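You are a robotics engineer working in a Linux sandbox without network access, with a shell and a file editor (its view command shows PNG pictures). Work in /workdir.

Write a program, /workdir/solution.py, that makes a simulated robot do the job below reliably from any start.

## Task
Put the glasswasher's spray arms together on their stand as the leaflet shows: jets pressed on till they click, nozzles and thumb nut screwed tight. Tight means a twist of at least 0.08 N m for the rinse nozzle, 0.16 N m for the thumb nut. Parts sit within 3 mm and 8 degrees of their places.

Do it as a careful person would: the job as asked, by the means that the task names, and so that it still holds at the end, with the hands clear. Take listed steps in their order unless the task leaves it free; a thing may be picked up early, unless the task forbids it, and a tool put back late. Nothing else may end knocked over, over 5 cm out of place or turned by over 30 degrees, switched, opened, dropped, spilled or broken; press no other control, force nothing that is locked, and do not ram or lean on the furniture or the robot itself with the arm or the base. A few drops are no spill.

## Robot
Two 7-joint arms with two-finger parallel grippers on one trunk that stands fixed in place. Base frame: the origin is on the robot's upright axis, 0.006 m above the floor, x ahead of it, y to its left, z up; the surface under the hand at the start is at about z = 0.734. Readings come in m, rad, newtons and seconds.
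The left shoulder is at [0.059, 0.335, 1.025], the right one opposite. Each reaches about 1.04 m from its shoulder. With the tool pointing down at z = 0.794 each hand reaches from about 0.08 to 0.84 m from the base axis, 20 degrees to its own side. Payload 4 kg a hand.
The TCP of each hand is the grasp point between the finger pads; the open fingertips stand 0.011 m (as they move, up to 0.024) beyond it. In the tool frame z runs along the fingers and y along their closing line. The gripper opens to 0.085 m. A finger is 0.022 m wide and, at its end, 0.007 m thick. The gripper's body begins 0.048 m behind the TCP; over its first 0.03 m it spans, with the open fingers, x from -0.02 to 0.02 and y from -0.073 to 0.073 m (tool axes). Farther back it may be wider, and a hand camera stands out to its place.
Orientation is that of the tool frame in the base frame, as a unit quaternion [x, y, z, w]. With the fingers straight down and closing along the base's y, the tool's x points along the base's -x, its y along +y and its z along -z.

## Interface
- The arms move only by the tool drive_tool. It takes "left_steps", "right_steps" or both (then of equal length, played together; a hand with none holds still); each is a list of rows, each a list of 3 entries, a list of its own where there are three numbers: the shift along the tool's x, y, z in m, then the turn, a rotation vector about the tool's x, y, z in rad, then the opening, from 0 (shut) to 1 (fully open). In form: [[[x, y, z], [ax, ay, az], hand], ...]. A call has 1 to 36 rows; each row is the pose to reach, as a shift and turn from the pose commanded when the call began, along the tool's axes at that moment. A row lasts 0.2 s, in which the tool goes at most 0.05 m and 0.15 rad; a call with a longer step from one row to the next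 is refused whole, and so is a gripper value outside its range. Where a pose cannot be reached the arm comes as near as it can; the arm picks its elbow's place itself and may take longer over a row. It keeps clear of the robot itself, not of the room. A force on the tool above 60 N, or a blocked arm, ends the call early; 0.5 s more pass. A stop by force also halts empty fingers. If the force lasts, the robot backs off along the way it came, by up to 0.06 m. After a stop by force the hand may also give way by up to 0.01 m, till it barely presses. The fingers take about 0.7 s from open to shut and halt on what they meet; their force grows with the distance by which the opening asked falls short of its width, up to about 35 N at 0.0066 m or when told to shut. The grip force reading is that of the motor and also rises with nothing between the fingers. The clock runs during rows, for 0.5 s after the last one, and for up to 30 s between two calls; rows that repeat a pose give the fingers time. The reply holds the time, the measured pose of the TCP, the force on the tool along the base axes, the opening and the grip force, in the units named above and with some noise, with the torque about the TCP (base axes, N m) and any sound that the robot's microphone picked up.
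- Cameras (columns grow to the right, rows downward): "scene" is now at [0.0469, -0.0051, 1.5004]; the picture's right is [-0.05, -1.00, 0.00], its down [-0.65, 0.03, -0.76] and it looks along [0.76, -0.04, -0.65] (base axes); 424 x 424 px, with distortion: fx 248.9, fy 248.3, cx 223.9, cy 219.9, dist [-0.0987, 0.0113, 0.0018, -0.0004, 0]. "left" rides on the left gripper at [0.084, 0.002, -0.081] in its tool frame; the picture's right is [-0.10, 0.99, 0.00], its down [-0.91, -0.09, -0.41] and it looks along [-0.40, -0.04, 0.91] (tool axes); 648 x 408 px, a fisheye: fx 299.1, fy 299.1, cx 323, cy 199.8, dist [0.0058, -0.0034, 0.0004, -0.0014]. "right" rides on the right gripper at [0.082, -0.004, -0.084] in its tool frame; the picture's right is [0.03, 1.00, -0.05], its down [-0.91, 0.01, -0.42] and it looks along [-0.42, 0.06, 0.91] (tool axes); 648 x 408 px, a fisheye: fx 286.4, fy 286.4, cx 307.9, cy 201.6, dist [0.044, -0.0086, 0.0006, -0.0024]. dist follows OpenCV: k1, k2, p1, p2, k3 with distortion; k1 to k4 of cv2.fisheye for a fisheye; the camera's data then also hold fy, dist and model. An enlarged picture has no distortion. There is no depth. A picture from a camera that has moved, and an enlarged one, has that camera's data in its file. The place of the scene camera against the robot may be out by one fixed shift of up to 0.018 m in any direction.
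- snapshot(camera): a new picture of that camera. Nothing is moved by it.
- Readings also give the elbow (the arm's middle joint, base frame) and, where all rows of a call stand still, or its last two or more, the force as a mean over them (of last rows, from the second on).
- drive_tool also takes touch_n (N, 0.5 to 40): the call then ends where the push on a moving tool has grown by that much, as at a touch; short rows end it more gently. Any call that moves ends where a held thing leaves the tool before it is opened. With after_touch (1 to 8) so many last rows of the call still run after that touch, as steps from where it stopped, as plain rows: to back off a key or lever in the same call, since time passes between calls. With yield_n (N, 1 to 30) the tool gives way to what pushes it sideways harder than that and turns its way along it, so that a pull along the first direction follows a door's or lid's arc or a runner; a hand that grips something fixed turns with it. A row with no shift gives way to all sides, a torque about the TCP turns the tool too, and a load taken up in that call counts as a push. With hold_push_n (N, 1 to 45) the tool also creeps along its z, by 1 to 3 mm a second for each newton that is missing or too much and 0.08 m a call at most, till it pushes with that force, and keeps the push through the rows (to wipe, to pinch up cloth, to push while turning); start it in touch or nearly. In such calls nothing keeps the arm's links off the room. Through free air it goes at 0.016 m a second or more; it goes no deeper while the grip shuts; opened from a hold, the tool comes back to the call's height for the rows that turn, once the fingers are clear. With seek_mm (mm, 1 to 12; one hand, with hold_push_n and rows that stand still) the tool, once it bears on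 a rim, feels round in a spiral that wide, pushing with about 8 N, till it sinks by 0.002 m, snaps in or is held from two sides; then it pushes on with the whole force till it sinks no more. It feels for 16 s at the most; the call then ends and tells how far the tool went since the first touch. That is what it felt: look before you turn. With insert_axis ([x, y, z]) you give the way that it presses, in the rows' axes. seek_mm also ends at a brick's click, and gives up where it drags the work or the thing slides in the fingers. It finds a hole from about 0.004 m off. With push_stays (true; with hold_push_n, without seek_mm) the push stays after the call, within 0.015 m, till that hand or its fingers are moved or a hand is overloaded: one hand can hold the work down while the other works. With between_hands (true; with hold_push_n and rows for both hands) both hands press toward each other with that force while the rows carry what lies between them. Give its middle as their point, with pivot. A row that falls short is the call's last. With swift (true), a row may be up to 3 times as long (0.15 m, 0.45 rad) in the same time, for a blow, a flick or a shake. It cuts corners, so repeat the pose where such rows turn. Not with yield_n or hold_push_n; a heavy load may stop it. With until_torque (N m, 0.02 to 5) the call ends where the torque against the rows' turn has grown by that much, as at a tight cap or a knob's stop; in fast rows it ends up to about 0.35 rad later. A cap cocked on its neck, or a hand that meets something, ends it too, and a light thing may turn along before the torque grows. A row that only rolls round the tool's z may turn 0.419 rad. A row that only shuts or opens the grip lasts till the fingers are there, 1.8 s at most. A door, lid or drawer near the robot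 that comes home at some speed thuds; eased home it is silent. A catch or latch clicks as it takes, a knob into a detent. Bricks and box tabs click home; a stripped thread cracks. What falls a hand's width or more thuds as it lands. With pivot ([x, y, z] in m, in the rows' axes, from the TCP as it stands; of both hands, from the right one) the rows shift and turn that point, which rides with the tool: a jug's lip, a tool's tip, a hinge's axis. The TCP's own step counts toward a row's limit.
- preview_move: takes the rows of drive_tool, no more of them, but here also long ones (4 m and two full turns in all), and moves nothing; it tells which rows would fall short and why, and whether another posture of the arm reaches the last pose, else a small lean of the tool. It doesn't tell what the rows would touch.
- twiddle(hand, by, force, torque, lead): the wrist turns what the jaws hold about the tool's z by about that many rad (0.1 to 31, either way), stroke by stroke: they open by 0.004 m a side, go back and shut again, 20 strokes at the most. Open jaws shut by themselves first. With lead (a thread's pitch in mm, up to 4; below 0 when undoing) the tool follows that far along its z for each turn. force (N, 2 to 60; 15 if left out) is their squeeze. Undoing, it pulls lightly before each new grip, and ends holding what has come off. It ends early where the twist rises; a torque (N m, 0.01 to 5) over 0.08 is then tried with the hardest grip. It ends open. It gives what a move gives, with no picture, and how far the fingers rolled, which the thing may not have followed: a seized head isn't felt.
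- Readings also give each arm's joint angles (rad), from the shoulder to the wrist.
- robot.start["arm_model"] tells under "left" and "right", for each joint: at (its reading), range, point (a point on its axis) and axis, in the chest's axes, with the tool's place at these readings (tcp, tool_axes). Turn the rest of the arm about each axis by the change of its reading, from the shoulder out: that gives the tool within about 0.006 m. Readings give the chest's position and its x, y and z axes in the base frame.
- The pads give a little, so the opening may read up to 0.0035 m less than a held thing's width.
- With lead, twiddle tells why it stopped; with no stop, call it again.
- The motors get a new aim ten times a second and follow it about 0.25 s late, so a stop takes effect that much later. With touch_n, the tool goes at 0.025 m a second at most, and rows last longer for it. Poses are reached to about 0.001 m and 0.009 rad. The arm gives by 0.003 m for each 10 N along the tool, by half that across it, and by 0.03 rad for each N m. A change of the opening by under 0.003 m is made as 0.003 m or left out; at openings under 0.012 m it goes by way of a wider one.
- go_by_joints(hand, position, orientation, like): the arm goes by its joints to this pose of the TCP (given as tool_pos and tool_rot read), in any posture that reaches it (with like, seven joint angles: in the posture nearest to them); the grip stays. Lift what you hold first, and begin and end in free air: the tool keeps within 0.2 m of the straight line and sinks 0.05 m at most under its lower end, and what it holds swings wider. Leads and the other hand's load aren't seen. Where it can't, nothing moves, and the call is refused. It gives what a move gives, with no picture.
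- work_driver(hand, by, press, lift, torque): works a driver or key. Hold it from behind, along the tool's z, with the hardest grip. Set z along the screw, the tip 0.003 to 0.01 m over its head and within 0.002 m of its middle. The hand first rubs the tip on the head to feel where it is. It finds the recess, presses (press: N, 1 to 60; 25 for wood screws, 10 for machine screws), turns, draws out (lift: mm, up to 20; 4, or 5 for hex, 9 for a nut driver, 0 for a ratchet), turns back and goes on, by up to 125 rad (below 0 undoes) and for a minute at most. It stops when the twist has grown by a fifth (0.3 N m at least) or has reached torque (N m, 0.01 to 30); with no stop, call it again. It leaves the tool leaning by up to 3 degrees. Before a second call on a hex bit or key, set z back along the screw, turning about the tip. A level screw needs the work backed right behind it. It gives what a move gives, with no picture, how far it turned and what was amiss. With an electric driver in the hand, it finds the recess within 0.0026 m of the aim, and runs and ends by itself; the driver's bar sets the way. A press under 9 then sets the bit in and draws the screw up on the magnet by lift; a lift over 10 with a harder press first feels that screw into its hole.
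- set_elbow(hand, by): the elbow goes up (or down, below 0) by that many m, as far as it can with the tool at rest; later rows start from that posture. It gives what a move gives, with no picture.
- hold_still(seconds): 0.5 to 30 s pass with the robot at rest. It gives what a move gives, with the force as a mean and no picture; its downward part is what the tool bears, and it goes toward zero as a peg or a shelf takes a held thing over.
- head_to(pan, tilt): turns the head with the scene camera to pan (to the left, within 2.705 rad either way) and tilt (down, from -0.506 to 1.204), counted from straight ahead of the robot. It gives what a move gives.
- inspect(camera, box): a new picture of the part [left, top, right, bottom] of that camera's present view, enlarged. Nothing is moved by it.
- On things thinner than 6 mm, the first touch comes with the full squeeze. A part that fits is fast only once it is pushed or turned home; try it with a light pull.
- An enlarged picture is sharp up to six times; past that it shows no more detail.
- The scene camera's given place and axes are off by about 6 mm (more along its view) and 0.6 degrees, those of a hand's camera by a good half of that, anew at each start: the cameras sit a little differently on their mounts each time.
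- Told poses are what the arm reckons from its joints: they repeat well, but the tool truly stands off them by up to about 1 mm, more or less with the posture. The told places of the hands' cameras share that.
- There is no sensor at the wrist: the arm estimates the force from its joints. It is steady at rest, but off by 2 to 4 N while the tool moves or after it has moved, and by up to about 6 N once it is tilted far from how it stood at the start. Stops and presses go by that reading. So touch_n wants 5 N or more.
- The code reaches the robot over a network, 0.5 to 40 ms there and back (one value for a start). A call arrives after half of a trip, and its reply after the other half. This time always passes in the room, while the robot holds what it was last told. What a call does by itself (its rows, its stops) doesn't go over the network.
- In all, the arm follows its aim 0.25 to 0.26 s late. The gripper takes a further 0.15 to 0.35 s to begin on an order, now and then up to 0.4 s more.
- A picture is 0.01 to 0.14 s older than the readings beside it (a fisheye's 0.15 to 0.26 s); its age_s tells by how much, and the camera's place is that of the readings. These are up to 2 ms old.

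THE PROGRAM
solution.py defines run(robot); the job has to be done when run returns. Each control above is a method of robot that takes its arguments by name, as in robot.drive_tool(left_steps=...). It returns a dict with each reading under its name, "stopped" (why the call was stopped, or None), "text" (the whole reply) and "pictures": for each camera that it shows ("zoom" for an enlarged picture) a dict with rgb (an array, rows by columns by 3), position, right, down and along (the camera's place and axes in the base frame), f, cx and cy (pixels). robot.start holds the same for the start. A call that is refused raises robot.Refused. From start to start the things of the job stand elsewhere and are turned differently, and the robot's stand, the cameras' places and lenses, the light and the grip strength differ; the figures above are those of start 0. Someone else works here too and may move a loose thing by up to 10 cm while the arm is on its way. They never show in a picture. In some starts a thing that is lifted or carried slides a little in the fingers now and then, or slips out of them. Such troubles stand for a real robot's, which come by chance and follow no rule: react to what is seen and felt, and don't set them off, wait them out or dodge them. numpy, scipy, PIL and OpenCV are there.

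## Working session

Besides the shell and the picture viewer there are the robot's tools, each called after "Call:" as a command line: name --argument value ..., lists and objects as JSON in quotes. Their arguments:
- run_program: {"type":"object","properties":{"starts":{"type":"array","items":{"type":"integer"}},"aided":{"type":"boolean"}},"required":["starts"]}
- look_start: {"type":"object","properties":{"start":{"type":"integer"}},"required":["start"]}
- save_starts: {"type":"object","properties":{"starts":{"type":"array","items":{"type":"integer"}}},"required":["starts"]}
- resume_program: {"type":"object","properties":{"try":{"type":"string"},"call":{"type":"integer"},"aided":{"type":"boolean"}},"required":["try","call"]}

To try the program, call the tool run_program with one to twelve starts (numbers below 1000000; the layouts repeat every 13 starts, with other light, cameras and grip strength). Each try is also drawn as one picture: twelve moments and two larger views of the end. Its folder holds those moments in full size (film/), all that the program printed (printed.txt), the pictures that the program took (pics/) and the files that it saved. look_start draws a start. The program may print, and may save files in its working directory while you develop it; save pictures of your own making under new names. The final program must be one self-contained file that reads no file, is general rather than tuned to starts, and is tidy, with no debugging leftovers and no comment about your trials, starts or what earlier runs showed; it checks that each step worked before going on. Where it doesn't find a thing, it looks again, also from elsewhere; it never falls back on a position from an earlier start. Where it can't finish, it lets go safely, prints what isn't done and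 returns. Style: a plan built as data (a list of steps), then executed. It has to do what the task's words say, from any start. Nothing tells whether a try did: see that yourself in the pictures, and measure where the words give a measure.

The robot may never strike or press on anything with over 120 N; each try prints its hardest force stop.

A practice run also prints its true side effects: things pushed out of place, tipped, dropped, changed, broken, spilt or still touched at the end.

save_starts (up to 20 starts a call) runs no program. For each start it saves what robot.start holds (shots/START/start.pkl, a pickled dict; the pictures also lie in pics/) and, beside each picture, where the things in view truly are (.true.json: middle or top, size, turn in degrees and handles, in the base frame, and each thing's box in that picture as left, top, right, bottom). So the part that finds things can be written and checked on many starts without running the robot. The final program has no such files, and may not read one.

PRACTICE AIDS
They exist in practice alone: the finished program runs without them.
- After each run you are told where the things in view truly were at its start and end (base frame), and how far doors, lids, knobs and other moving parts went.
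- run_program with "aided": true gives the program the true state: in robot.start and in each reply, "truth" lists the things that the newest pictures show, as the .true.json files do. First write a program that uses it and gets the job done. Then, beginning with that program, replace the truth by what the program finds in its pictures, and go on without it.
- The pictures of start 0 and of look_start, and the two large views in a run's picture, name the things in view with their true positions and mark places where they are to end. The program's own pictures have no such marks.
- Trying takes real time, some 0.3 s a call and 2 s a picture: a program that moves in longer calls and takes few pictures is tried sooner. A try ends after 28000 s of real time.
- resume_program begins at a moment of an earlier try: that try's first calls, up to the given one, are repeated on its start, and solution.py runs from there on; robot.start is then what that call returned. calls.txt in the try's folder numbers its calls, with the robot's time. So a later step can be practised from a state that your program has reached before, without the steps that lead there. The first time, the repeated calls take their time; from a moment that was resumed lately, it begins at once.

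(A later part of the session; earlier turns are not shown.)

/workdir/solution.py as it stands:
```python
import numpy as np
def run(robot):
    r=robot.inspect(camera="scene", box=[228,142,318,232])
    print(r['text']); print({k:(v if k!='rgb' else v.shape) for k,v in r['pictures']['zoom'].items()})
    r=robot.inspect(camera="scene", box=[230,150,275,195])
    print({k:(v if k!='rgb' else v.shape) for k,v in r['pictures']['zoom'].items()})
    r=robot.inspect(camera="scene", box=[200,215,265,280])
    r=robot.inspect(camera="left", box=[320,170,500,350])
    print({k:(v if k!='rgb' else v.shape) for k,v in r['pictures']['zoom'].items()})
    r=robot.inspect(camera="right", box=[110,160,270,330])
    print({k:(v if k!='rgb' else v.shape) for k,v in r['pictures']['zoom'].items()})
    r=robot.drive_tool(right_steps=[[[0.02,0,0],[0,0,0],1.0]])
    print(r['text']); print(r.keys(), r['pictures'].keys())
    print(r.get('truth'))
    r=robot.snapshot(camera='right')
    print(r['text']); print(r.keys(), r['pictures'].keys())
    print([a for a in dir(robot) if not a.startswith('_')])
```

View /workdir/tmp/a.png

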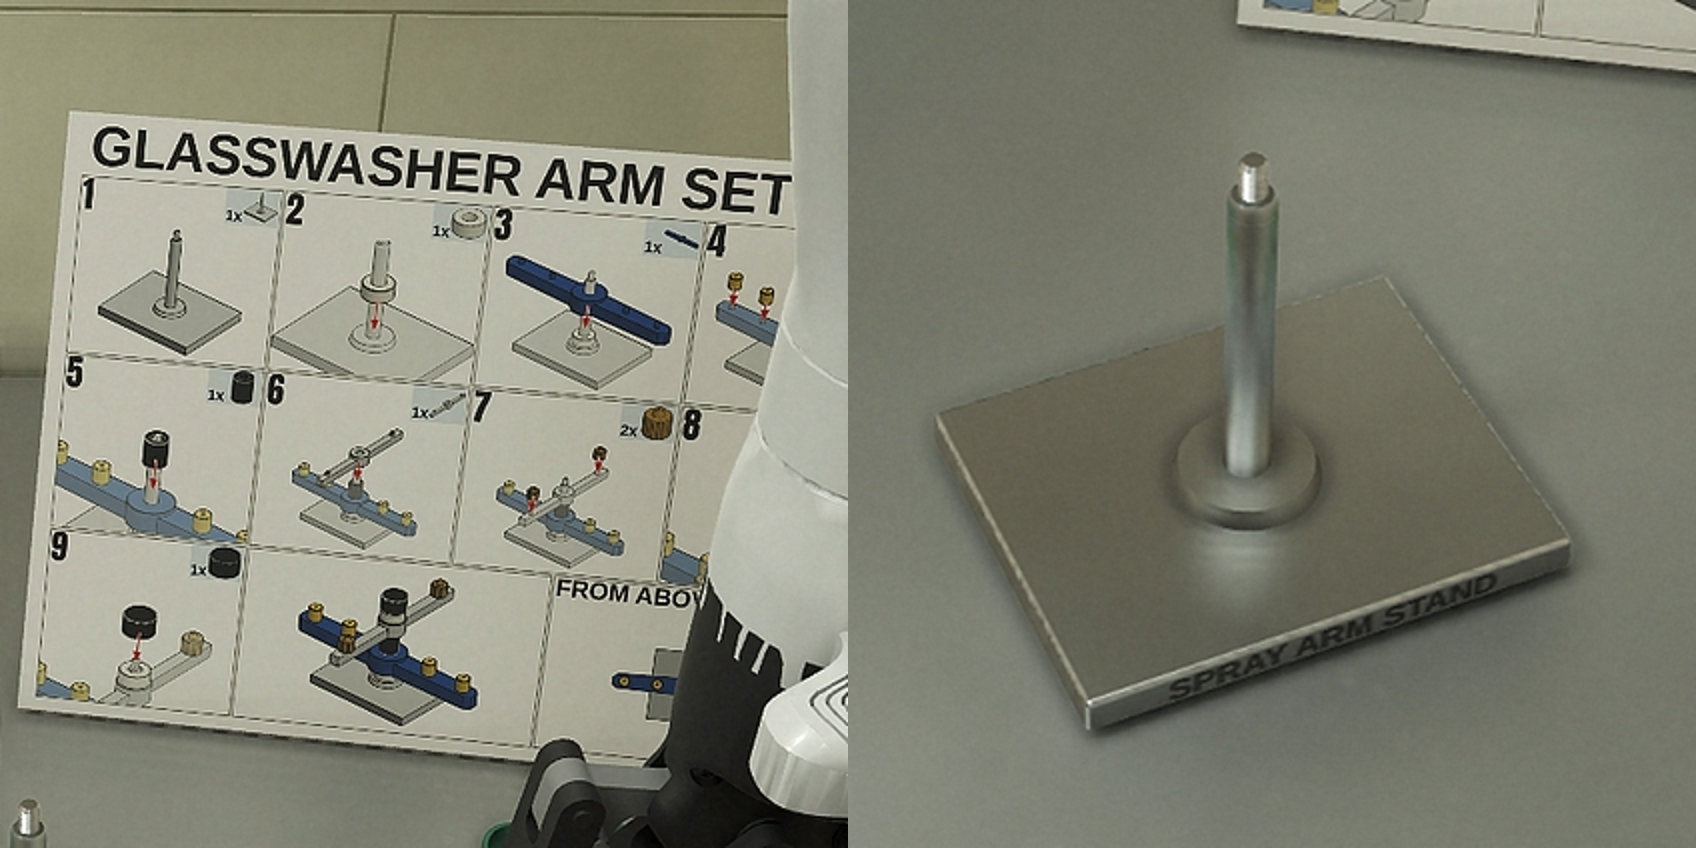

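View /workdir/tmp/b.png

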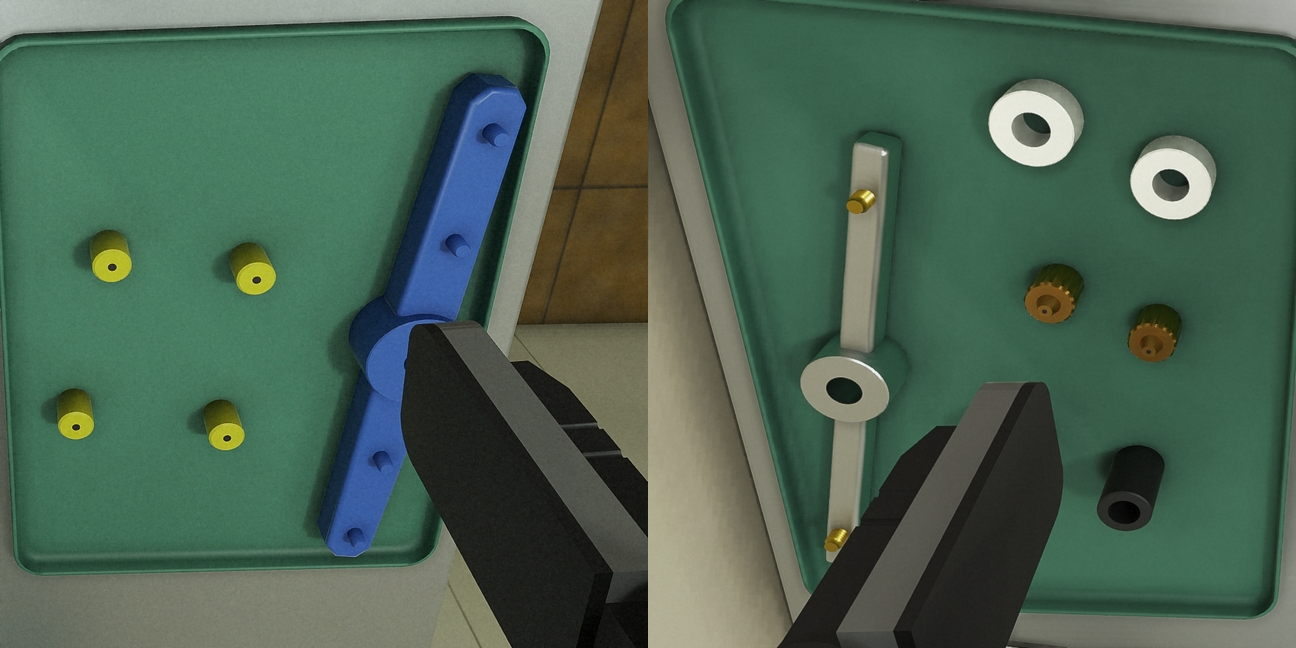

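```bash
cd /workdir; mkdir -p src; cat > src/exlib.py <<'E'
import numpy as np, cv2, pickle, time
from scipy.spatial.transform import Rotation as Rot
def unit(v):
    v=np.asarray(v,float); return v/np.linalg.norm(v)
def toolR(yaw,lean=0.0):
    """tool x (camera side) heads along yaw; fingers lean toward that side by lean"""
    c,s=np.cos(yaw),np.sin(yaw)
    R=np.array([[c,s,0],[s,-c,0],[0,0,-1.0]])
    return R@Rot.from_rotvec([0,lean,0]).as_matrix()
def project(pic,P):
    P=np.atleast_2d(P)-pic['position']
    x,y,z=P@pic['right'],P@pic['down'],P@pic['along']
    m=pic.get('model'); k=pic.get('dist')
    if m=='fisheye':
        r=np.hypot(x,y)+1e-12; t=np.arctan2(r,z); d=t*(1+k[0]*t**2+k[1]*t**4+k[2]*t**6+k[3]*t**8)
        u,v=x*d/r,y*d/r
    elif m=='radial':
        a,b=x/z,y/z; r2=a*a+b*b; g=1+k[0]*r2+k[1]*r2**2+k[4]*r2**3
        u=a*g+2*k[2]*a*b+k[3]*(r2+2*a*a); v=b*g+k[2]*(r2+2*b*b)+2*k[3]*a*b
    else: u,v=x/z,y/z
    return np.c_[u*pic['f']+pic['cx'],v*pic.get('fy',pic['f'])+pic['cy']]
class Bot:
    def __init__(s,robot):
        s.r=robot; s.last=robot.start; s.op={'left':1.0,'right':1.0}; s.log=[]; s.cam={}; s.n=0
        s.truth=robot.start.get('truth')
        for h in ('left','right'):
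            pic=robot.start['pictures'].get(h) or robot.snapshot(camera=h)['pictures'][h]
            p,R=s.pose(h); c={k:v for k,v in pic.items() if k!='rgb'}
            c['position']=R.T@(pic['position']-p)
            for k in('right','down','along'): c[k]=R.T@pic[k]
            s.cam[h]=c
            s.op[h]=0.0 if s.last[h+'_gripper_force']>10 else min(1,s.last[h+'_finger_gap']/0.085)
    def pose(s,h):
        return np.array(s.last[h+'_tool_pos']),Rot.from_quat(s.last[h+'_tool_rot']).as_matrix()
    def call(s,name,**kw):
        r=getattr(s.r,name)(**kw)
        if 't' in r: s.last=r
        if 'truth' in r: s.truth=r['truth']
        return r
    def say(s,h,tag=''):
        r=s.last
        extra=[l for l in r['text'].split('\n') if not l.startswith(('t:','left_','right_','chest','head pan','truth','left joints','right joints'))]
        print(tag,'t',r['t'],'p',r[h+'_tool_pos'],'F',r[h+'_contact_force'],'T',r[h+'_ft_torque'],'gap',r[h+'_finger_gap'],'gf',r[h+'_gripper_force'],'|',' / '.join(extra))
    def path(s,h,p=None,R=None,step=0.04,turn=0.13,op=None):
        p0,R0=s.pose(h)
        d=np.zeros(3) if p is None else R0.T@(np.asarray(p)-p0)
        w=np.zeros(3) if R is None else Rot.from_matrix(R0.T@R).as_rotvec()
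        n=int(max(1,np.ceil(np.linalg.norm(d)/step),np.ceil(np.linalg.norm(w)/turn)))
        if op is not None: s.op[h]=op
        return [[(d*i/n).tolist(),(w*i/n).tolist(),s.op[h]] for i in range(1,n+1)]
    def move(s,h,p=None,R=None,step=0.04,turn=0.13,op=None,hold=0,**kw):
        for _ in range(6):
            rows=s.path(h,p,R,step,turn,op); rows+= [rows[-1]]*hold
            r=s.call('drive_tool',**{h+'_steps':rows[:36]},**kw)
            if len(rows)<=36 or r['stopped']: return r
    def still(s,h,n=1,op=None,**kw):
        if op is not None: s.op[h]=op
        return s.call('drive_tool',**{h+'_steps':[[[0,0,0],[0,0,0],s.op[h]]]*n},**kw)
    def keep(s,tag,cam,pic):
        s.log.append(dict(tag=tag,cam=cam,pic=pic,read={k:v for k,v in s.last.items() if k not in('pictures','text','truth')},truth=s.truth))
        return pic
    def snap(s,cam,tag=''):
        return s.keep(tag,cam,s.call('snapshot',camera=cam)['pictures'][cam])
    def zoom(s,cam,P,half,tag='',pic=None):
        if pic is None:
            p,R=s.pose(cam); u,v=project(s.cam[cam],R.T@(np.asarray(P)-p))[0]; W,H=648,408
        else:
            u,v=project(pic,P)[0]; H,W=pic['rgb'].shape[:2]
        u=int(np.clip(u,half,W-half)); v=int(np.clip(v,half,H-half))
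        return s.keep(tag,cam,s.call('inspect',camera=cam,box=[u-half,v-half,u+half,v+half])['pictures']['zoom'])
    def save(s):
        pickle.dump(s.log,open('log.pkl','wb'))
    def things(s,name): return [t for t in s.truth if t['name']==name]
E
cat src/exlib.py - > solution.py <<'E'
def run(robot):
    b=Bot(robot)
    st=np.array(b.things('spindle stand')[0]['centre'])
    a=np.arctan2(st[1],st[0])
    b.move('left',[0.45,0.35,1.05]); b.say('left')
    b.move('right',[0.3,-0.55,0.95]); b.say('right')
    r=b.call('head_to',pan=a-0.17,tilt=0.55)
    pic=b.snap('scene')
    L=np.array([1.03*np.cos(a-0.19),1.03*np.sin(a-0.19),0.87])
    print([t for t in b.truth if t['name'] not in('wash jet','rinse nozzle','bearing bush','parts tray','wash arm','rinse arm','thumb nut','spacer sleeve')])
    u,v=project(pic,L)[0]; h=int(pic['f']*0.125)
    for dv in(-1,1):
      for du in (-1,1):
        cu,cv=int(u+du*h),int(v+dv*h*0.8)
        b.call('inspect',camera='scene',box=[cu-h,cv-h,cu+h,cv+h])
E
```

```text
(no output)
```

Call:
run_program --starts '[0,3,8,20]' --aided true

```text
start 0: the program ran to its end; ended at 5 s after 8 calls; force stops 0; side effects: none; picture: runs/003_start0/film.png
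truly, at the start (base frame, m): spindle stand middle [0.729, -0.067, 0.806], turned -69.0 degrees; bearing bush middle [0.573, -0.329, 0.745], turned -89.0 degrees; wash arm middle [0.743, 0.354, 0.752], turned -10.0 degrees; spacer sleeve middle [0.744, -0.363, 0.754], turned 157.0 degrees; rinse arm middle [0.677, -0.484, 0.749], turned -16.0 degrees; bearing bush middle [0.548, -0.384, 0.745], turned 11.0 degrees; wash jet middle [0.791, 0.259, 0.747], turned 75.0 degrees; wash jet middle [0.689, 0.273, 0.747], turned -137.0 degrees; wash jet middle [0.675, 0.203, 0.747], turned 87.0 degrees; wash jet middle [0.776, 0.178, 0.747], turned 176.0 degrees; rinse nozzle middle [0.655, -0.345, 0.749], turned 145.0 degrees; rinse nozzle middle [0.632, -0.388, 0.749], turned -6.0 degrees; thumb nut middle [0.718, -0.422, 0.748], turned -159.0 degrees; parts tray middle [0.673, -0.405, 0.741], turned -95.0 degrees; parts tray middle [0.736, 0.269, 0.741], turned -93.0 degrees
truly, at the end (base frame, m): spindle stand middle [0.729, -0.067, 0.806], turned -69.0 degrees; bearing bush middle [0.573, -0.329, 0.745], turned -89.0 degrees; wash arm middle [0.743, 0.354, 0.752], turned -10.0 degrees; spacer sleeve middle [0.744, -0.363, 0.754], turned 157.0 degrees; rinse arm middle [0.677, -0.484, 0.749], turned -16.0 degrees; bearing bush middle [0.548, -0.384, 0.745], turned 11.0 degrees; wash jet middle [0.791, 0.259, 0.747], turned 75.0 degrees; wash jet middle [0.689, 0.273, 0.747], turned -137.0 degrees; wash jet middle [0.675, 0.203, 0.747], turned 87.0 degrees; wash jet middle [0.776, 0.178, 0.747], turned 176.0 degrees; rinse nozzle middle [0.655, -0.345, 0.749], turned 145.0 degrees; rinse nozzle middle [0.632, -0.388, 0.749], turned -6.0 degrees; thumb nut middle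 [0.718, -0.422, 0.748], turned -159.0 degrees; parts tray middle [0.673, -0.405, 0.741], turned -95.0 degrees; parts tray middle [0.736, 0.269, 0.741], turned -93.0 degrees
 t 1.5 p [0.4493, 0.3504, 1.0506] F [0.0, -1.2, -1.5] T [0.19, 0.04, 0.01] gap 0.0853 gf 0.1 | 
 t 3.6 p [0.3751, -0.4246, 0.975] F [-0.3, 0.0, 1.1] T [0.13, 0.12, -0.24] gap 0.0853 gf 0.0 | the right upper arm leant on something, up to 24 N / stops so far: 1 / stopped in row 7 (right hand): the arm was blocked (upper arm on something outside); the commanded pose is now the measured one
[{'name': 'spindle stand', 'centre': [0.729, -0.067, 0.806], 'size': [0.16, 0.128, 0.145], 'yaw': -69.0, 'tilt': 0, 'foot_top_z': [0.734, 0.878]}]

start 3: the program ran to its end; ended at 5 s after 8 calls; force stops 0; side effects: none; picture: runs/003_start3/film.png
truly, at the start (base frame, m): spindle stand middle [0.726, -0.132, 0.816], turned -104.0 degrees; bearing bush middle [0.763, -0.369, 0.758], turned -75.0 degrees; wash arm middle [0.699, 0.249, 0.764], turned -158.0 degrees; spacer sleeve middle [0.751, -0.295, 0.766], turned -79.0 degrees; rinse arm middle [0.685, -0.453, 0.762], turned -163.0 degrees; bearing bush middle [0.572, -0.381, 0.758], turned 18.0 degrees; wash jet middle [0.754, 0.162, 0.76], turned -138.0 degrees; wash jet middle [0.641, 0.174, 0.76], turned 94.0 degrees; wash jet middle [0.66, -0.29, 0.76], turned -46.0 degrees; wash jet middle [0.783, 0.104, 0.76], turned -23.0 degrees; rinse nozzle middle [0.683, 0.087, 0.761], turned -134.0 degrees; rinse nozzle middle [0.655, -0.38, 0.761], turned 88.0 degrees; thumb nut middle [0.56, -0.328, 0.761], turned 61.0 degrees; parts tray middle [0.688, -0.391, 0.753], turned -88.0 degrees; parts tray middle [0.704, 0.187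, 0.753], turned -87.0 degrees
truly, at the end (base frame, m): spindle stand middle [0.726, -0.132, 0.816], turned -104.0 degrees; bearing bush middle [0.763, -0.369, 0.758], turned -75.0 degrees; wash arm middle [0.699, 0.249, 0.764], turned -158.0 degrees; spacer sleeve middle [0.751, -0.295, 0.766], turned -79.0 degrees; rinse arm middle [0.685, -0.453, 0.762], turned -163.0 degrees; bearing bush middle [0.572, -0.381, 0.758], turned 18.0 degrees; wash jet middle [0.754, 0.162, 0.76], turned -138.0 degrees; wash jet middle [0.641, 0.174, 0.76], turned 94.0 degrees; wash jet middle [0.66, -0.29, 0.76], turned -46.0 degrees; wash jet middle [0.783, 0.104, 0.76], turned -23.0 degrees; rinse nozzle middle [0.683, 0.087, 0.761], turned -134.0 degrees; rinse nozzle middle [0.655, -0.38, 0.761], turned 88.0 degrees; thumb nut middle [0.56, -0.328, 0.761], turned 61.0 degrees; parts tray middle [0.704, 0.187, 0.753], turned -87.0 degrees
 t 2.1 p [0.4498, 0.3505, 1.0505] F [0.6, -1.8, -0.5] T [0.09, 0.16, 0.14] gap 0.0853 gf 0.0 | 
 t 4.1 p [0.3086, -0.535, 0.9505] F [18.2, 36.3, 9.0] T [-2.22, 0.95, 0.95] gap 0.0815 gf 0.1 | 
[{'name': 'spindle stand', 'centre': [0.726, -0.132, 0.816], 'size': [0.153, 0.122, 0.139], 'yaw': -104.0, 'tilt': 0, 'foot_top_z': [0.747, 0.886]}]

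start 8: the program ran to its end; ended at 5 s after 8 calls; force stops 0; side effects: none; picture: runs/003_start8/film.png
truly, at the start (base frame, m): spindle stand middle [0.632, -0.458, 0.816], turned -121.0 degrees; bearing bush middle [0.326, -0.554, 0.76], turned 180.0 degrees; wash arm middle [0.834, -0.162, 0.766], turned 146.0 degrees; spacer sleeve middle [0.446, -0.627, 0.768], turned 122.0 degrees; rinse arm middle [0.318, -0.724, 0.764], turned 162.0 degrees; bearing bush middle [0.405, -0.698, 0.76], turned 115.0 degrees; wash jet middle [0.805, -0.271, 0.762], turned -43.0 degrees; wash jet middle [0.348, -0.643, 0.762], turned 55.0 degrees; wash jet middle [0.377, -0.572, 0.762], turned -118.0 degrees; wash jet middle [0.78, -0.297, 0.762], turned -126.0 degrees; rinse nozzle middle [0.748, -0.17, 0.763], turned 153.0 degrees; thumb nut middle [0.281, -0.606, 0.763], turned -39.0 degrees; parts tray middle [0.375, -0.667, 0.756], turned -125.0 degrees
truly, at the end (base frame, m): spindle stand middle [0.632, -0.458, 0.816], turned -121.0 degrees; bearing bush middle [0.326, -0.554, 0.76], turned 180.0 degrees; wash arm middle [0.834, -0.162, 0.766], turned 146.0 degrees; spacer sleeve middle [0.446, -0.627, 0.768], turned 122.0 degrees; rinse arm middle [0.318, -0.724, 0.764], turned 162.0 degrees; bearing bush middle [0.405, -0.698, 0.76], turned 115.0 degrees; wash jet middle [0.348, -0.643, 0.762], turned 55.0 degrees; wash jet middle [0.377, -0.572, 0.762], turned -118.0 degrees; rinse nozzle middle [0.68, -0.254, 0.763], turned 3.0 degrees; rinse nozzle middle [0.748, -0.17, 0.763], turned 153.0 degrees; thumb nut middle [0.281, -0.606, 0.763], turned -39.0 degrees; parts tray middle [0.375, -0.667, 0.756], turned -125.0 degrees
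 t 2.9 p [0.4497, 0.3508, 1.0505] F [-0.6, -0.8, -1.2] T [0.28, -0.23, -0.03] gap 0.0851 gf 0.1 | 
 t 4.0 p [0.2994, -0.5503, 0.9496] F [0.3, -0.7, 1.2] T [0.17, 0.25, 0.09] gap 0.0851 gf 0.0 | 
[{'name': 'spindle stand', 'centre': [0.632, -0.458, 0.816], 'size': [0.146, 0.117, 0.133], 'yaw': -121.0, 'tilt': 0, 'foot_top_z': [0.749, 0.882]}]

start 20: the program ran to its end; ended at 5 s after 8 calls; force stops 0; side effects: none; picture: runs/003_start20/film.png
truly, at the start (base frame, m): spindle stand middle [0.725, -0.052, 0.813], turned -127.0 degrees; bearing bush middle [0.593, -0.318, 0.752], turned 69.0 degrees; wash arm middle [0.654, 0.292, 0.759], turned 14.0 degrees; spacer sleeve middle [0.749, -0.329, 0.761], turned 24.0 degrees; rinse arm middle [0.706, -0.442, 0.756], turned -170.0 degrees; bearing bush middle [0.613, -0.408, 0.752], turned 134.0 degrees; wash jet middle [0.751, 0.182, 0.754], turned -77.0 degrees; wash jet middle [0.637, 0.196, 0.754], turned 175.0 degrees; wash jet middle [0.67, 0.144, 0.754], turned -168.0 degrees; wash jet middle [0.752, 0.136, 0.754], turned 82.0 degrees; rinse nozzle middle [0.657, -0.314, 0.756], turned -36.0 degrees; rinse nozzle middle [0.673, -0.393, 0.756], turned -6.0 degrees; thumb nut middle [0.755, -0.387, 0.755], turned -107.0 degrees; parts tray middle [0.684, 0.206, 0.748], turned -71.0 degrees; parts tray middle [0.711, -0.389, 0.748], turned -87.0 degrees
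truly, at the end (base frame, m): spindle stand middle [0.725, -0.052, 0.813], turned -127.0 degrees; bearing bush middle [0.593, -0.318, 0.752], turned 69.0 degrees; wash arm middle [0.654, 0.292, 0.759], turned 14.0 degrees; spacer sleeve middle [0.749, -0.329, 0.761], turned 24.0 degrees; rinse arm middle [0.706, -0.442, 0.756], turned -170.0 degrees; bearing bush middle [0.613, -0.408, 0.752], turned 134.0 degrees; wash jet middle [0.751, 0.182, 0.754], turned -77.0 degrees; wash jet middle [0.637, 0.196, 0.754], turned 175.0 degrees; wash jet middle [0.67, 0.144, 0.754], turned -168.0 degrees; wash jet middle [0.752, 0.136, 0.754], turned 82.0 degrees; rinse nozzle middle [0.657, -0.314, 0.756], turned -36.0 degrees; rinse nozzle middle [0.673, -0.393, 0.756], turned -6.0 degrees; thumb nut middle [0.755, -0.387, 0.755], turned -107.0 degrees; parts tray middle [0.684, 0.206, 0.748], turned -71.0 degrees; parts tray middle [0.711, -0.389, 0.748], turned -87.0 degrees
 t 1.9 p [0.4503, 0.3509, 1.0495] F [-1.3, -2.2, 1.3] T [0.18, -0.46, 0.08] gap 0.0852 gf 0.0 | 
 t 4.0 p [0.3636, -0.4452, 0.9958] F [-2.0, 0.9, 0.1] T [-0.15, -0.25, 0.14] gap 0.0852 gf 0.0 | the right upper arm leant on something, up to 24 N / stops so far: 1 / stopped in row 8 (right hand): the arm was blocked; the commanded pose is now the measured one
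[{'name': 'spindle stand', 'centre': [0.725, -0.052, 0.813], 'size': [0.161, 0.129, 0.146], 'yaw': -127.0, 'tilt': 0, 'foot_top_z': [0.74, 0.886]}]
```

```bash
cd /workdir; ls runs runs/*start3/pics; cat runs/*start3/printed.txt
```

```text
runs:
002_start0
003_start0
003_start20
003_start3
003_start8

runs/003_start3/pics:
000_left.json
000_left.png
000_right.json
000_right.png
000_scene.json
000_scene.png
005_scene.json
005_scene.png
006_zoom.json
006_zoom.png
007_zoom.json
007_zoom.png
008_zoom.json
008_zoom.png
009_zoom.json
009_zoom.png
 t 2.1 p [0.4498, 0.3505, 1.0505] F [0.6, -1.8, -0.5] T [0.09, 0.16, 0.14] gap 0.0853 gf 0.0 | 
 t 4.1 p [0.3086, -0.535, 0.9505] F [18.2, 36.3, 9.0] T [-2.22, 0.95, 0.95] gap 0.0815 gf 0.1 | 
[{'name': 'spindle stand', 'centre': [0.726, -0.132, 0.816], 'size': [0.153, 0.122, 0.139], 'yaw': -104.0, 'tilt': 0, 'foot_top_z': [0.747, 0.886]}]
```

View /workdir/runs/003_start0/film.png

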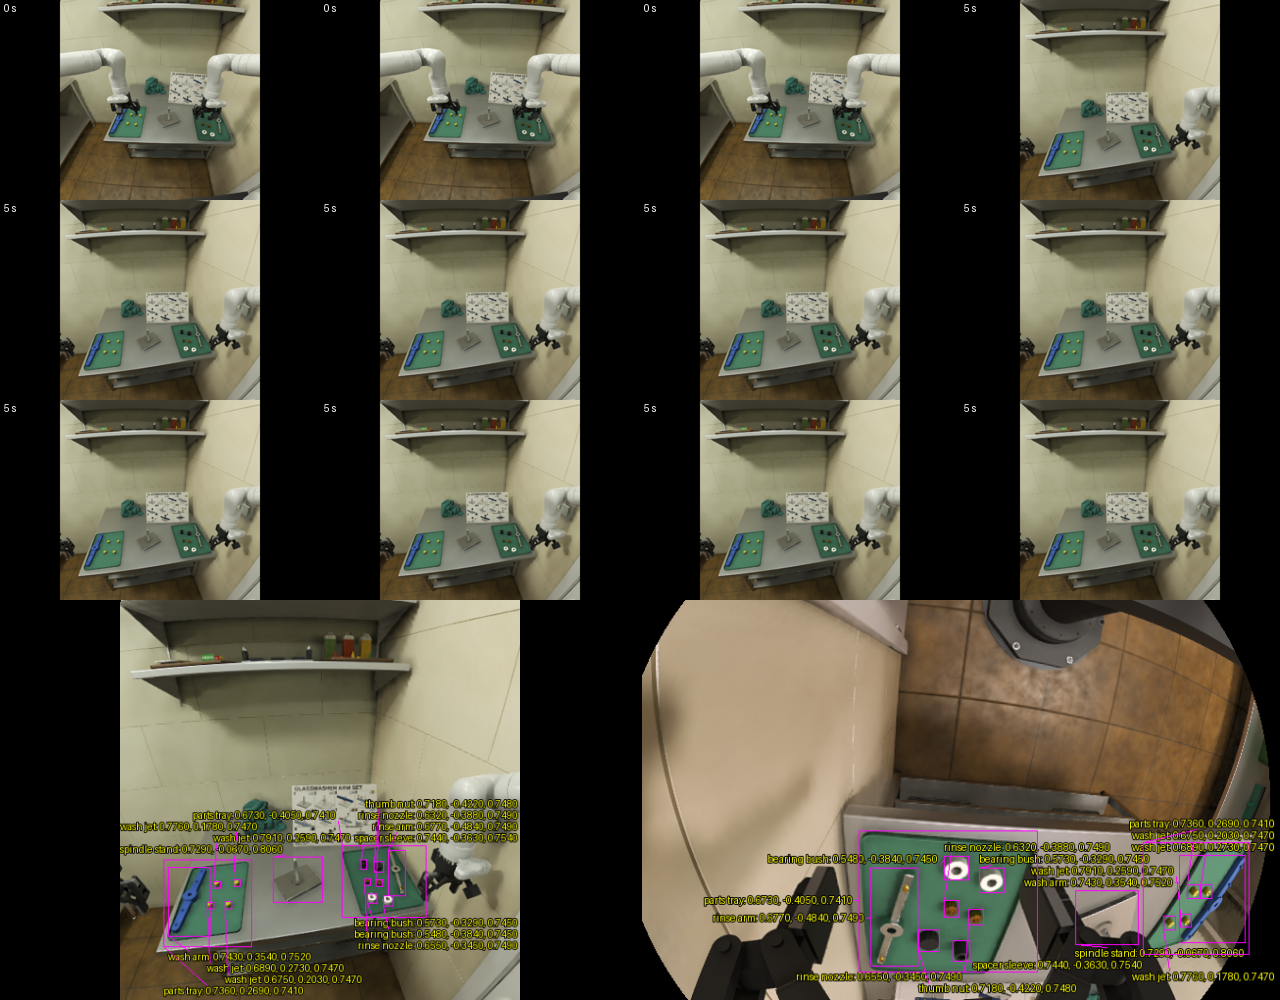

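```bash
cd /workdir; cat > tmp/mont.py <<'E'
import sys,numpy as np
from PIL import Image,ImageDraw
def mont(files,cols,size,out):
    ims=[]
    for f in files:
        im=Image.open(f).convert('RGB') if isinstance(f,str) else Image.fromarray(f)
        k=size/max(im.size); im=im.resize((int(im.size[0]*k),int(im.size[1]*k)),Image.LANCZOS)
        if isinstance(f,str): ImageDraw.Draw(im).text((2,2),f.replace('runs/','').replace('/pics','')[:-4],fill=(255,0,255))
        ims.append(im)
    H=max(i.size[1] for i in ims)
    rows=(len(ims)+cols-1)//cols
    M=Image.new('RGB',(cols*size,rows*H))
    for i,im in enumerate(ims): M.paste(im,((i%cols)*size,(i//cols)*H))
    M.save(out)
if __name__=='__main__':
    mont(sys.argv[4:],int(sys.argv[2]),int(sys.argv[3]),sys.argv[1])
E
python3 tmp/mont.py tmp/a.png 2 600 runs/003_start8/pics/00[6-9]_zoom.png;  python3 tmp/mont.py tmp/b.png 4 424 runs/003_*/pics/005_scene.png
```

```text
(no output)
```

View /workdir/tmp/a.png

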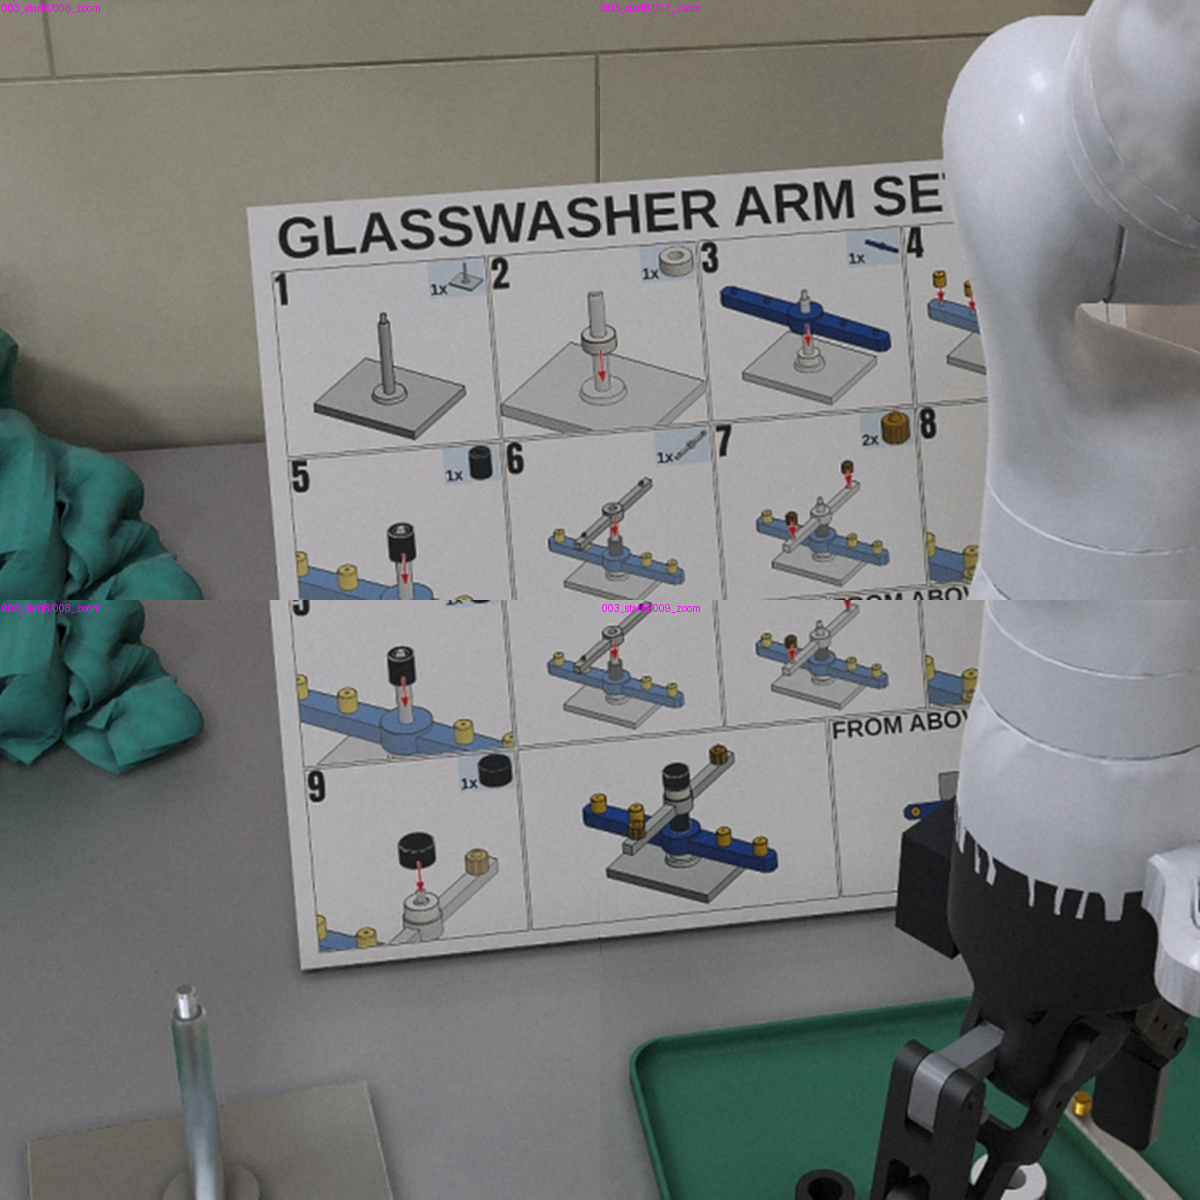

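View /workdir/tmp/b.png

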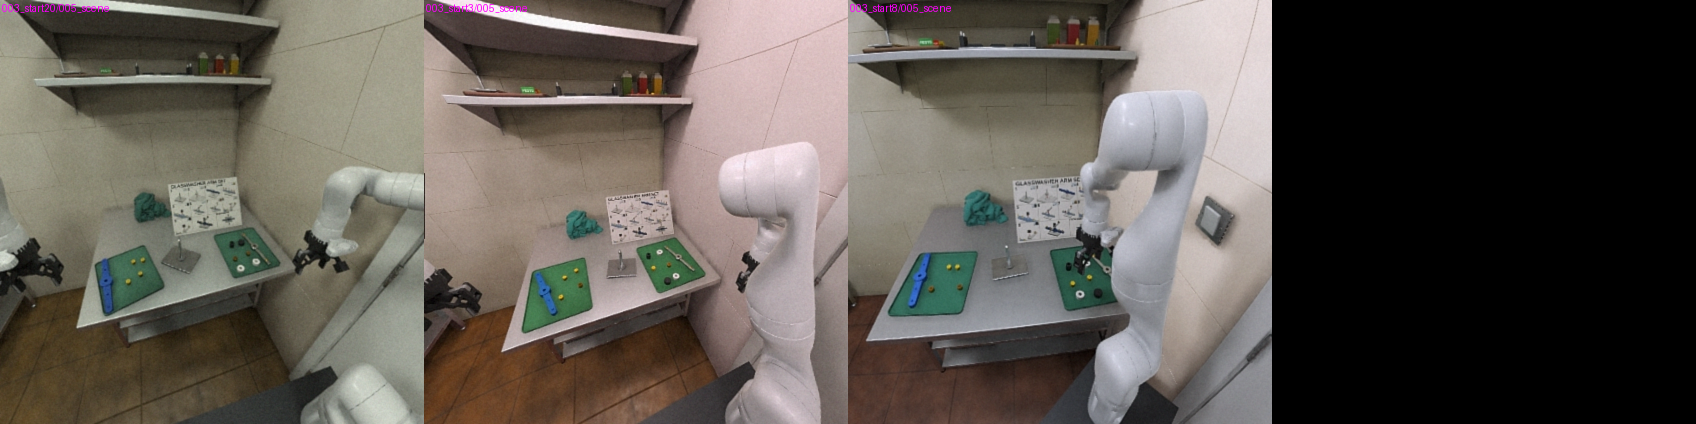

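```bash
cd /workdir; ls runs/003_start0 runs/003_start0/pics; python3 tmp/mont.py tmp/a.png 4 424 runs/003_start20/pics/00[67]_zoom.png runs/003_start3/pics/00[67]_zoom.png  runs/003_start20/pics/00[89]_zoom.png runs/003_start3/pics/00[89]_zoom.png; python3 - <<'E'
import pickle
for s in range(13):
    d=pickle.load(open(f'/workdir/shots/{s}/start.pkl','rb'))
    print(s,d['head pan, tilt'],d['chest position'],d['chest axes'][0])
    for h in('left','right'): print('   ',d[h+'_tool_rot'],d[h+'_joint angles'],d[h+'_elbow'])
E
```

```text
runs/003_start0:
calls.txt
film
film.png
pics
printed.txt
solution.py

runs/003_start0/pics:
000_left.json
000_left.png
000_right.json
000_right.png
000_scene.json
000_scene.png
004_scene.json
004_scene.png
005_zoom.json
005_zoom.png
006_zoom.json
006_zoom.png
007_zoom.json
007_zoom.png
008_zoom.json
008_zoom.png
0 [-0.049, 0.702] [-0.0001, -0.0001, 1.0247] [1.0, -0.0005, 0.0]
    [0.0, 1.0, -0.001, 0.001] [-0.122, 0.518, -0.735, 1.363, 0.346, 1.386, 2.532] [0.263, 0.3619, 1.3921]
    [0.0, 1.0, 0.0, 0.0] [-0.332, 0.431, -0.768, 1.566, 0.309, 1.271, 2.66] [0.2201, -0.3931, 1.4089]
1 [-0.112, 0.812] [-0.0001, 0.0, 1.0247] [1.0, -0.0002, 0.0]
    [0.001, 1.0, 0.001, 0.0] [-0.106, 0.527, -0.719, 1.386, 0.347, 1.356, 2.525] [0.2658, 0.359, 1.391]
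    [0.001, 1.0, 0.0, 0.0] [-0.665, 0.44, -1.108, 1.606, 0.401, 1.347, 2.644] [0.191, -0.444, 1.408]
2 [-0.009, 0.817] [0.0001, -0.0001, 1.0248] [1.0, 0.0002, 0.0]
    [0.0, 1.0, 0.0, 0.0] [-0.185, 0.522, -0.838, 1.325, 0.38, 1.459, 2.515] [0.2602, 0.3753, 1.392]
    [0.0, 1.0, 0.0, 0.001] [-0.595, 0.59, -1.316, 1.473, 0.569, 1.511, 2.431] [0.244, -0.467, 1.378]
3 [-0.187, 0.703] [0.0, 0.0001, 1.0247] [1.0, 0.0, 0.0]
    [0.0, 1.0, 0.0, 0.0] [0.105, 0.595, -0.56, 1.306, 0.312, 1.328, 2.482] [0.292, 0.312, 1.3752]
    [-0.001, 1.0, 0.0, 0.001] [0.682, 0.634, 1.312, 1.59, -0.62, 1.401, -2.45] [0.2629, -0.178, 1.3598]
4 [0.033, 0.981] [-0.0, -0.0001, 1.0247] [1.0, 0.0001, 0.0]
    [0.0, 1.0, 0.0, 0.0] [-0.211, 0.354, -0.565, 1.487, 0.192, 1.356, 2.773] [0.1981, 0.3659, 1.4208]
    [0.0, 1.0, 0.0, 0.001] [-0.396, 0.592, -1.103, 1.466, 0.531, 1.405, 2.417] [0.269, -0.427, 1.377]
5 [0.017, 0.696] [0.0001, 0.0001, 1.0249] [1.0, 0.0003, 0.0]
    [0.0, 1.0, 0.0, 0.0] [0.33, 0.377, -0.328, 1.347, 0.12, 1.436, 2.489] [0.2059, 0.2861, 1.4169]
    [0.0, 1.0, 0.0, 0.001] [-0.597, 0.347, -0.976, 1.48, 0.288, 1.464, 2.761] [0.17, -0.414, 1.422]
6 [-0.161, 0.866] [-0.0, 0.0001, 1.0247] [1.0, 0.0, 0.0]
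    [0.0, 1.0, 0.0, 0.001] [-0.087, 0.567, -0.771, 1.333, 0.391, 1.393, 2.47] [0.2808, 0.3561, 1.382]
    [0.001, 1.0, 0.0, 0.002] [-0.452, 0.319, -1.093, 1.539, 0.284, 1.452, 2.489] [0.1699, -0.393, 1.4259]
7 [-0.073, 0.838] [0.0, 0.0, 1.0249] [1.0, 0.0, 0.0]
    [0.0, 1.0, 0.0, 0.0] [0.016, 0.323, -0.627, 1.415, 0.187, 1.464, 2.505] [0.1898, 0.3349, 1.4249]
    [0.0, 1.0, 0.0, 0.0] [0.696, 0.555, 1.176, 1.604, -0.524, 1.337, -2.59] [0.2403, -0.1922, 1.3788]
8 [-0.656, 0.794] [0.0001, 0.0, 1.0249] [1.0, -0.0002, 0.0]
    [0.0, 1.0, 0.0, 0.0] [0.668, 0.394, -0.215, 1.44, 0.084, 1.316, 2.253] [0.1889, 0.2349, 1.4139]
    [0.0, 1.0, 0.0, 0.0] [-0.274, 0.098, 0.384, 1.759, -0.038, 1.292, -2.475] [0.1001, -0.347, 1.443]
9 [-0.656, 0.791] [-0.0002, -0.0, 1.0246] [1.0, -0.0002, 0.0]
    [0.0, 1.0, 0.001, -0.001] [0.826, 0.642, 0.051, 0.894, -0.03, 1.607, 2.354] [0.2351, 0.148, 1.3609]
    [0.0, 1.0, -0.001, 0.0] [-0.044, 0.393, 0.656, 1.412, -0.237, 1.415, -2.442] [0.2238, -0.344, 1.412]
10 [-0.586, 0.819] [-0.0, 0.0001, 1.0248] [1.0, -0.0003, 0.0]
    [0.0, 1.0, -0.001, 0.0] [0.983, 0.424, 0.195, 1.312, -0.082, 1.412, 2.349] [0.1608, 0.1879, 1.4081]
    [0.0, 1.0, 0.0, 0.0] [-0.185, 0.155, 0.492, 1.822, -0.079, 1.183, -2.44] [0.126, -0.349, 1.4401]
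11 [-0.138, 0.883] [-0.0001, -0.0, 1.0249] [1.0, -0.0002, 0.0]
    [0.001, 1.0, 0.0, 0.0] [0.347, 0.407, -0.337, 1.358, 0.133, 1.4, 2.461] [0.2172, 0.2791, 1.4119]
    [0.001, 1.0, 0.001, 0.001] [-0.728, 0.597, -1.422, 1.531, 0.588, 1.518, 2.443] [0.225, -0.4919, 1.377]
12 [-0.157, 0.843] [-0.0, 0.0, 1.025] [1.0, 0.0004, 0.0]
    [-0.001, 1.0, 0.0, 0.0] [0.504, 0.375, -0.415, 1.428, 0.152, 1.37, 2.217] [0.1959, 0.2617, 1.417]
    [-0.001, 1.0, 0.0, 0.001] [0.634, 0.48, 1.246, 1.436, -0.454, 1.541, -2.553] [0.2272, -0.219, 1.3951]
```

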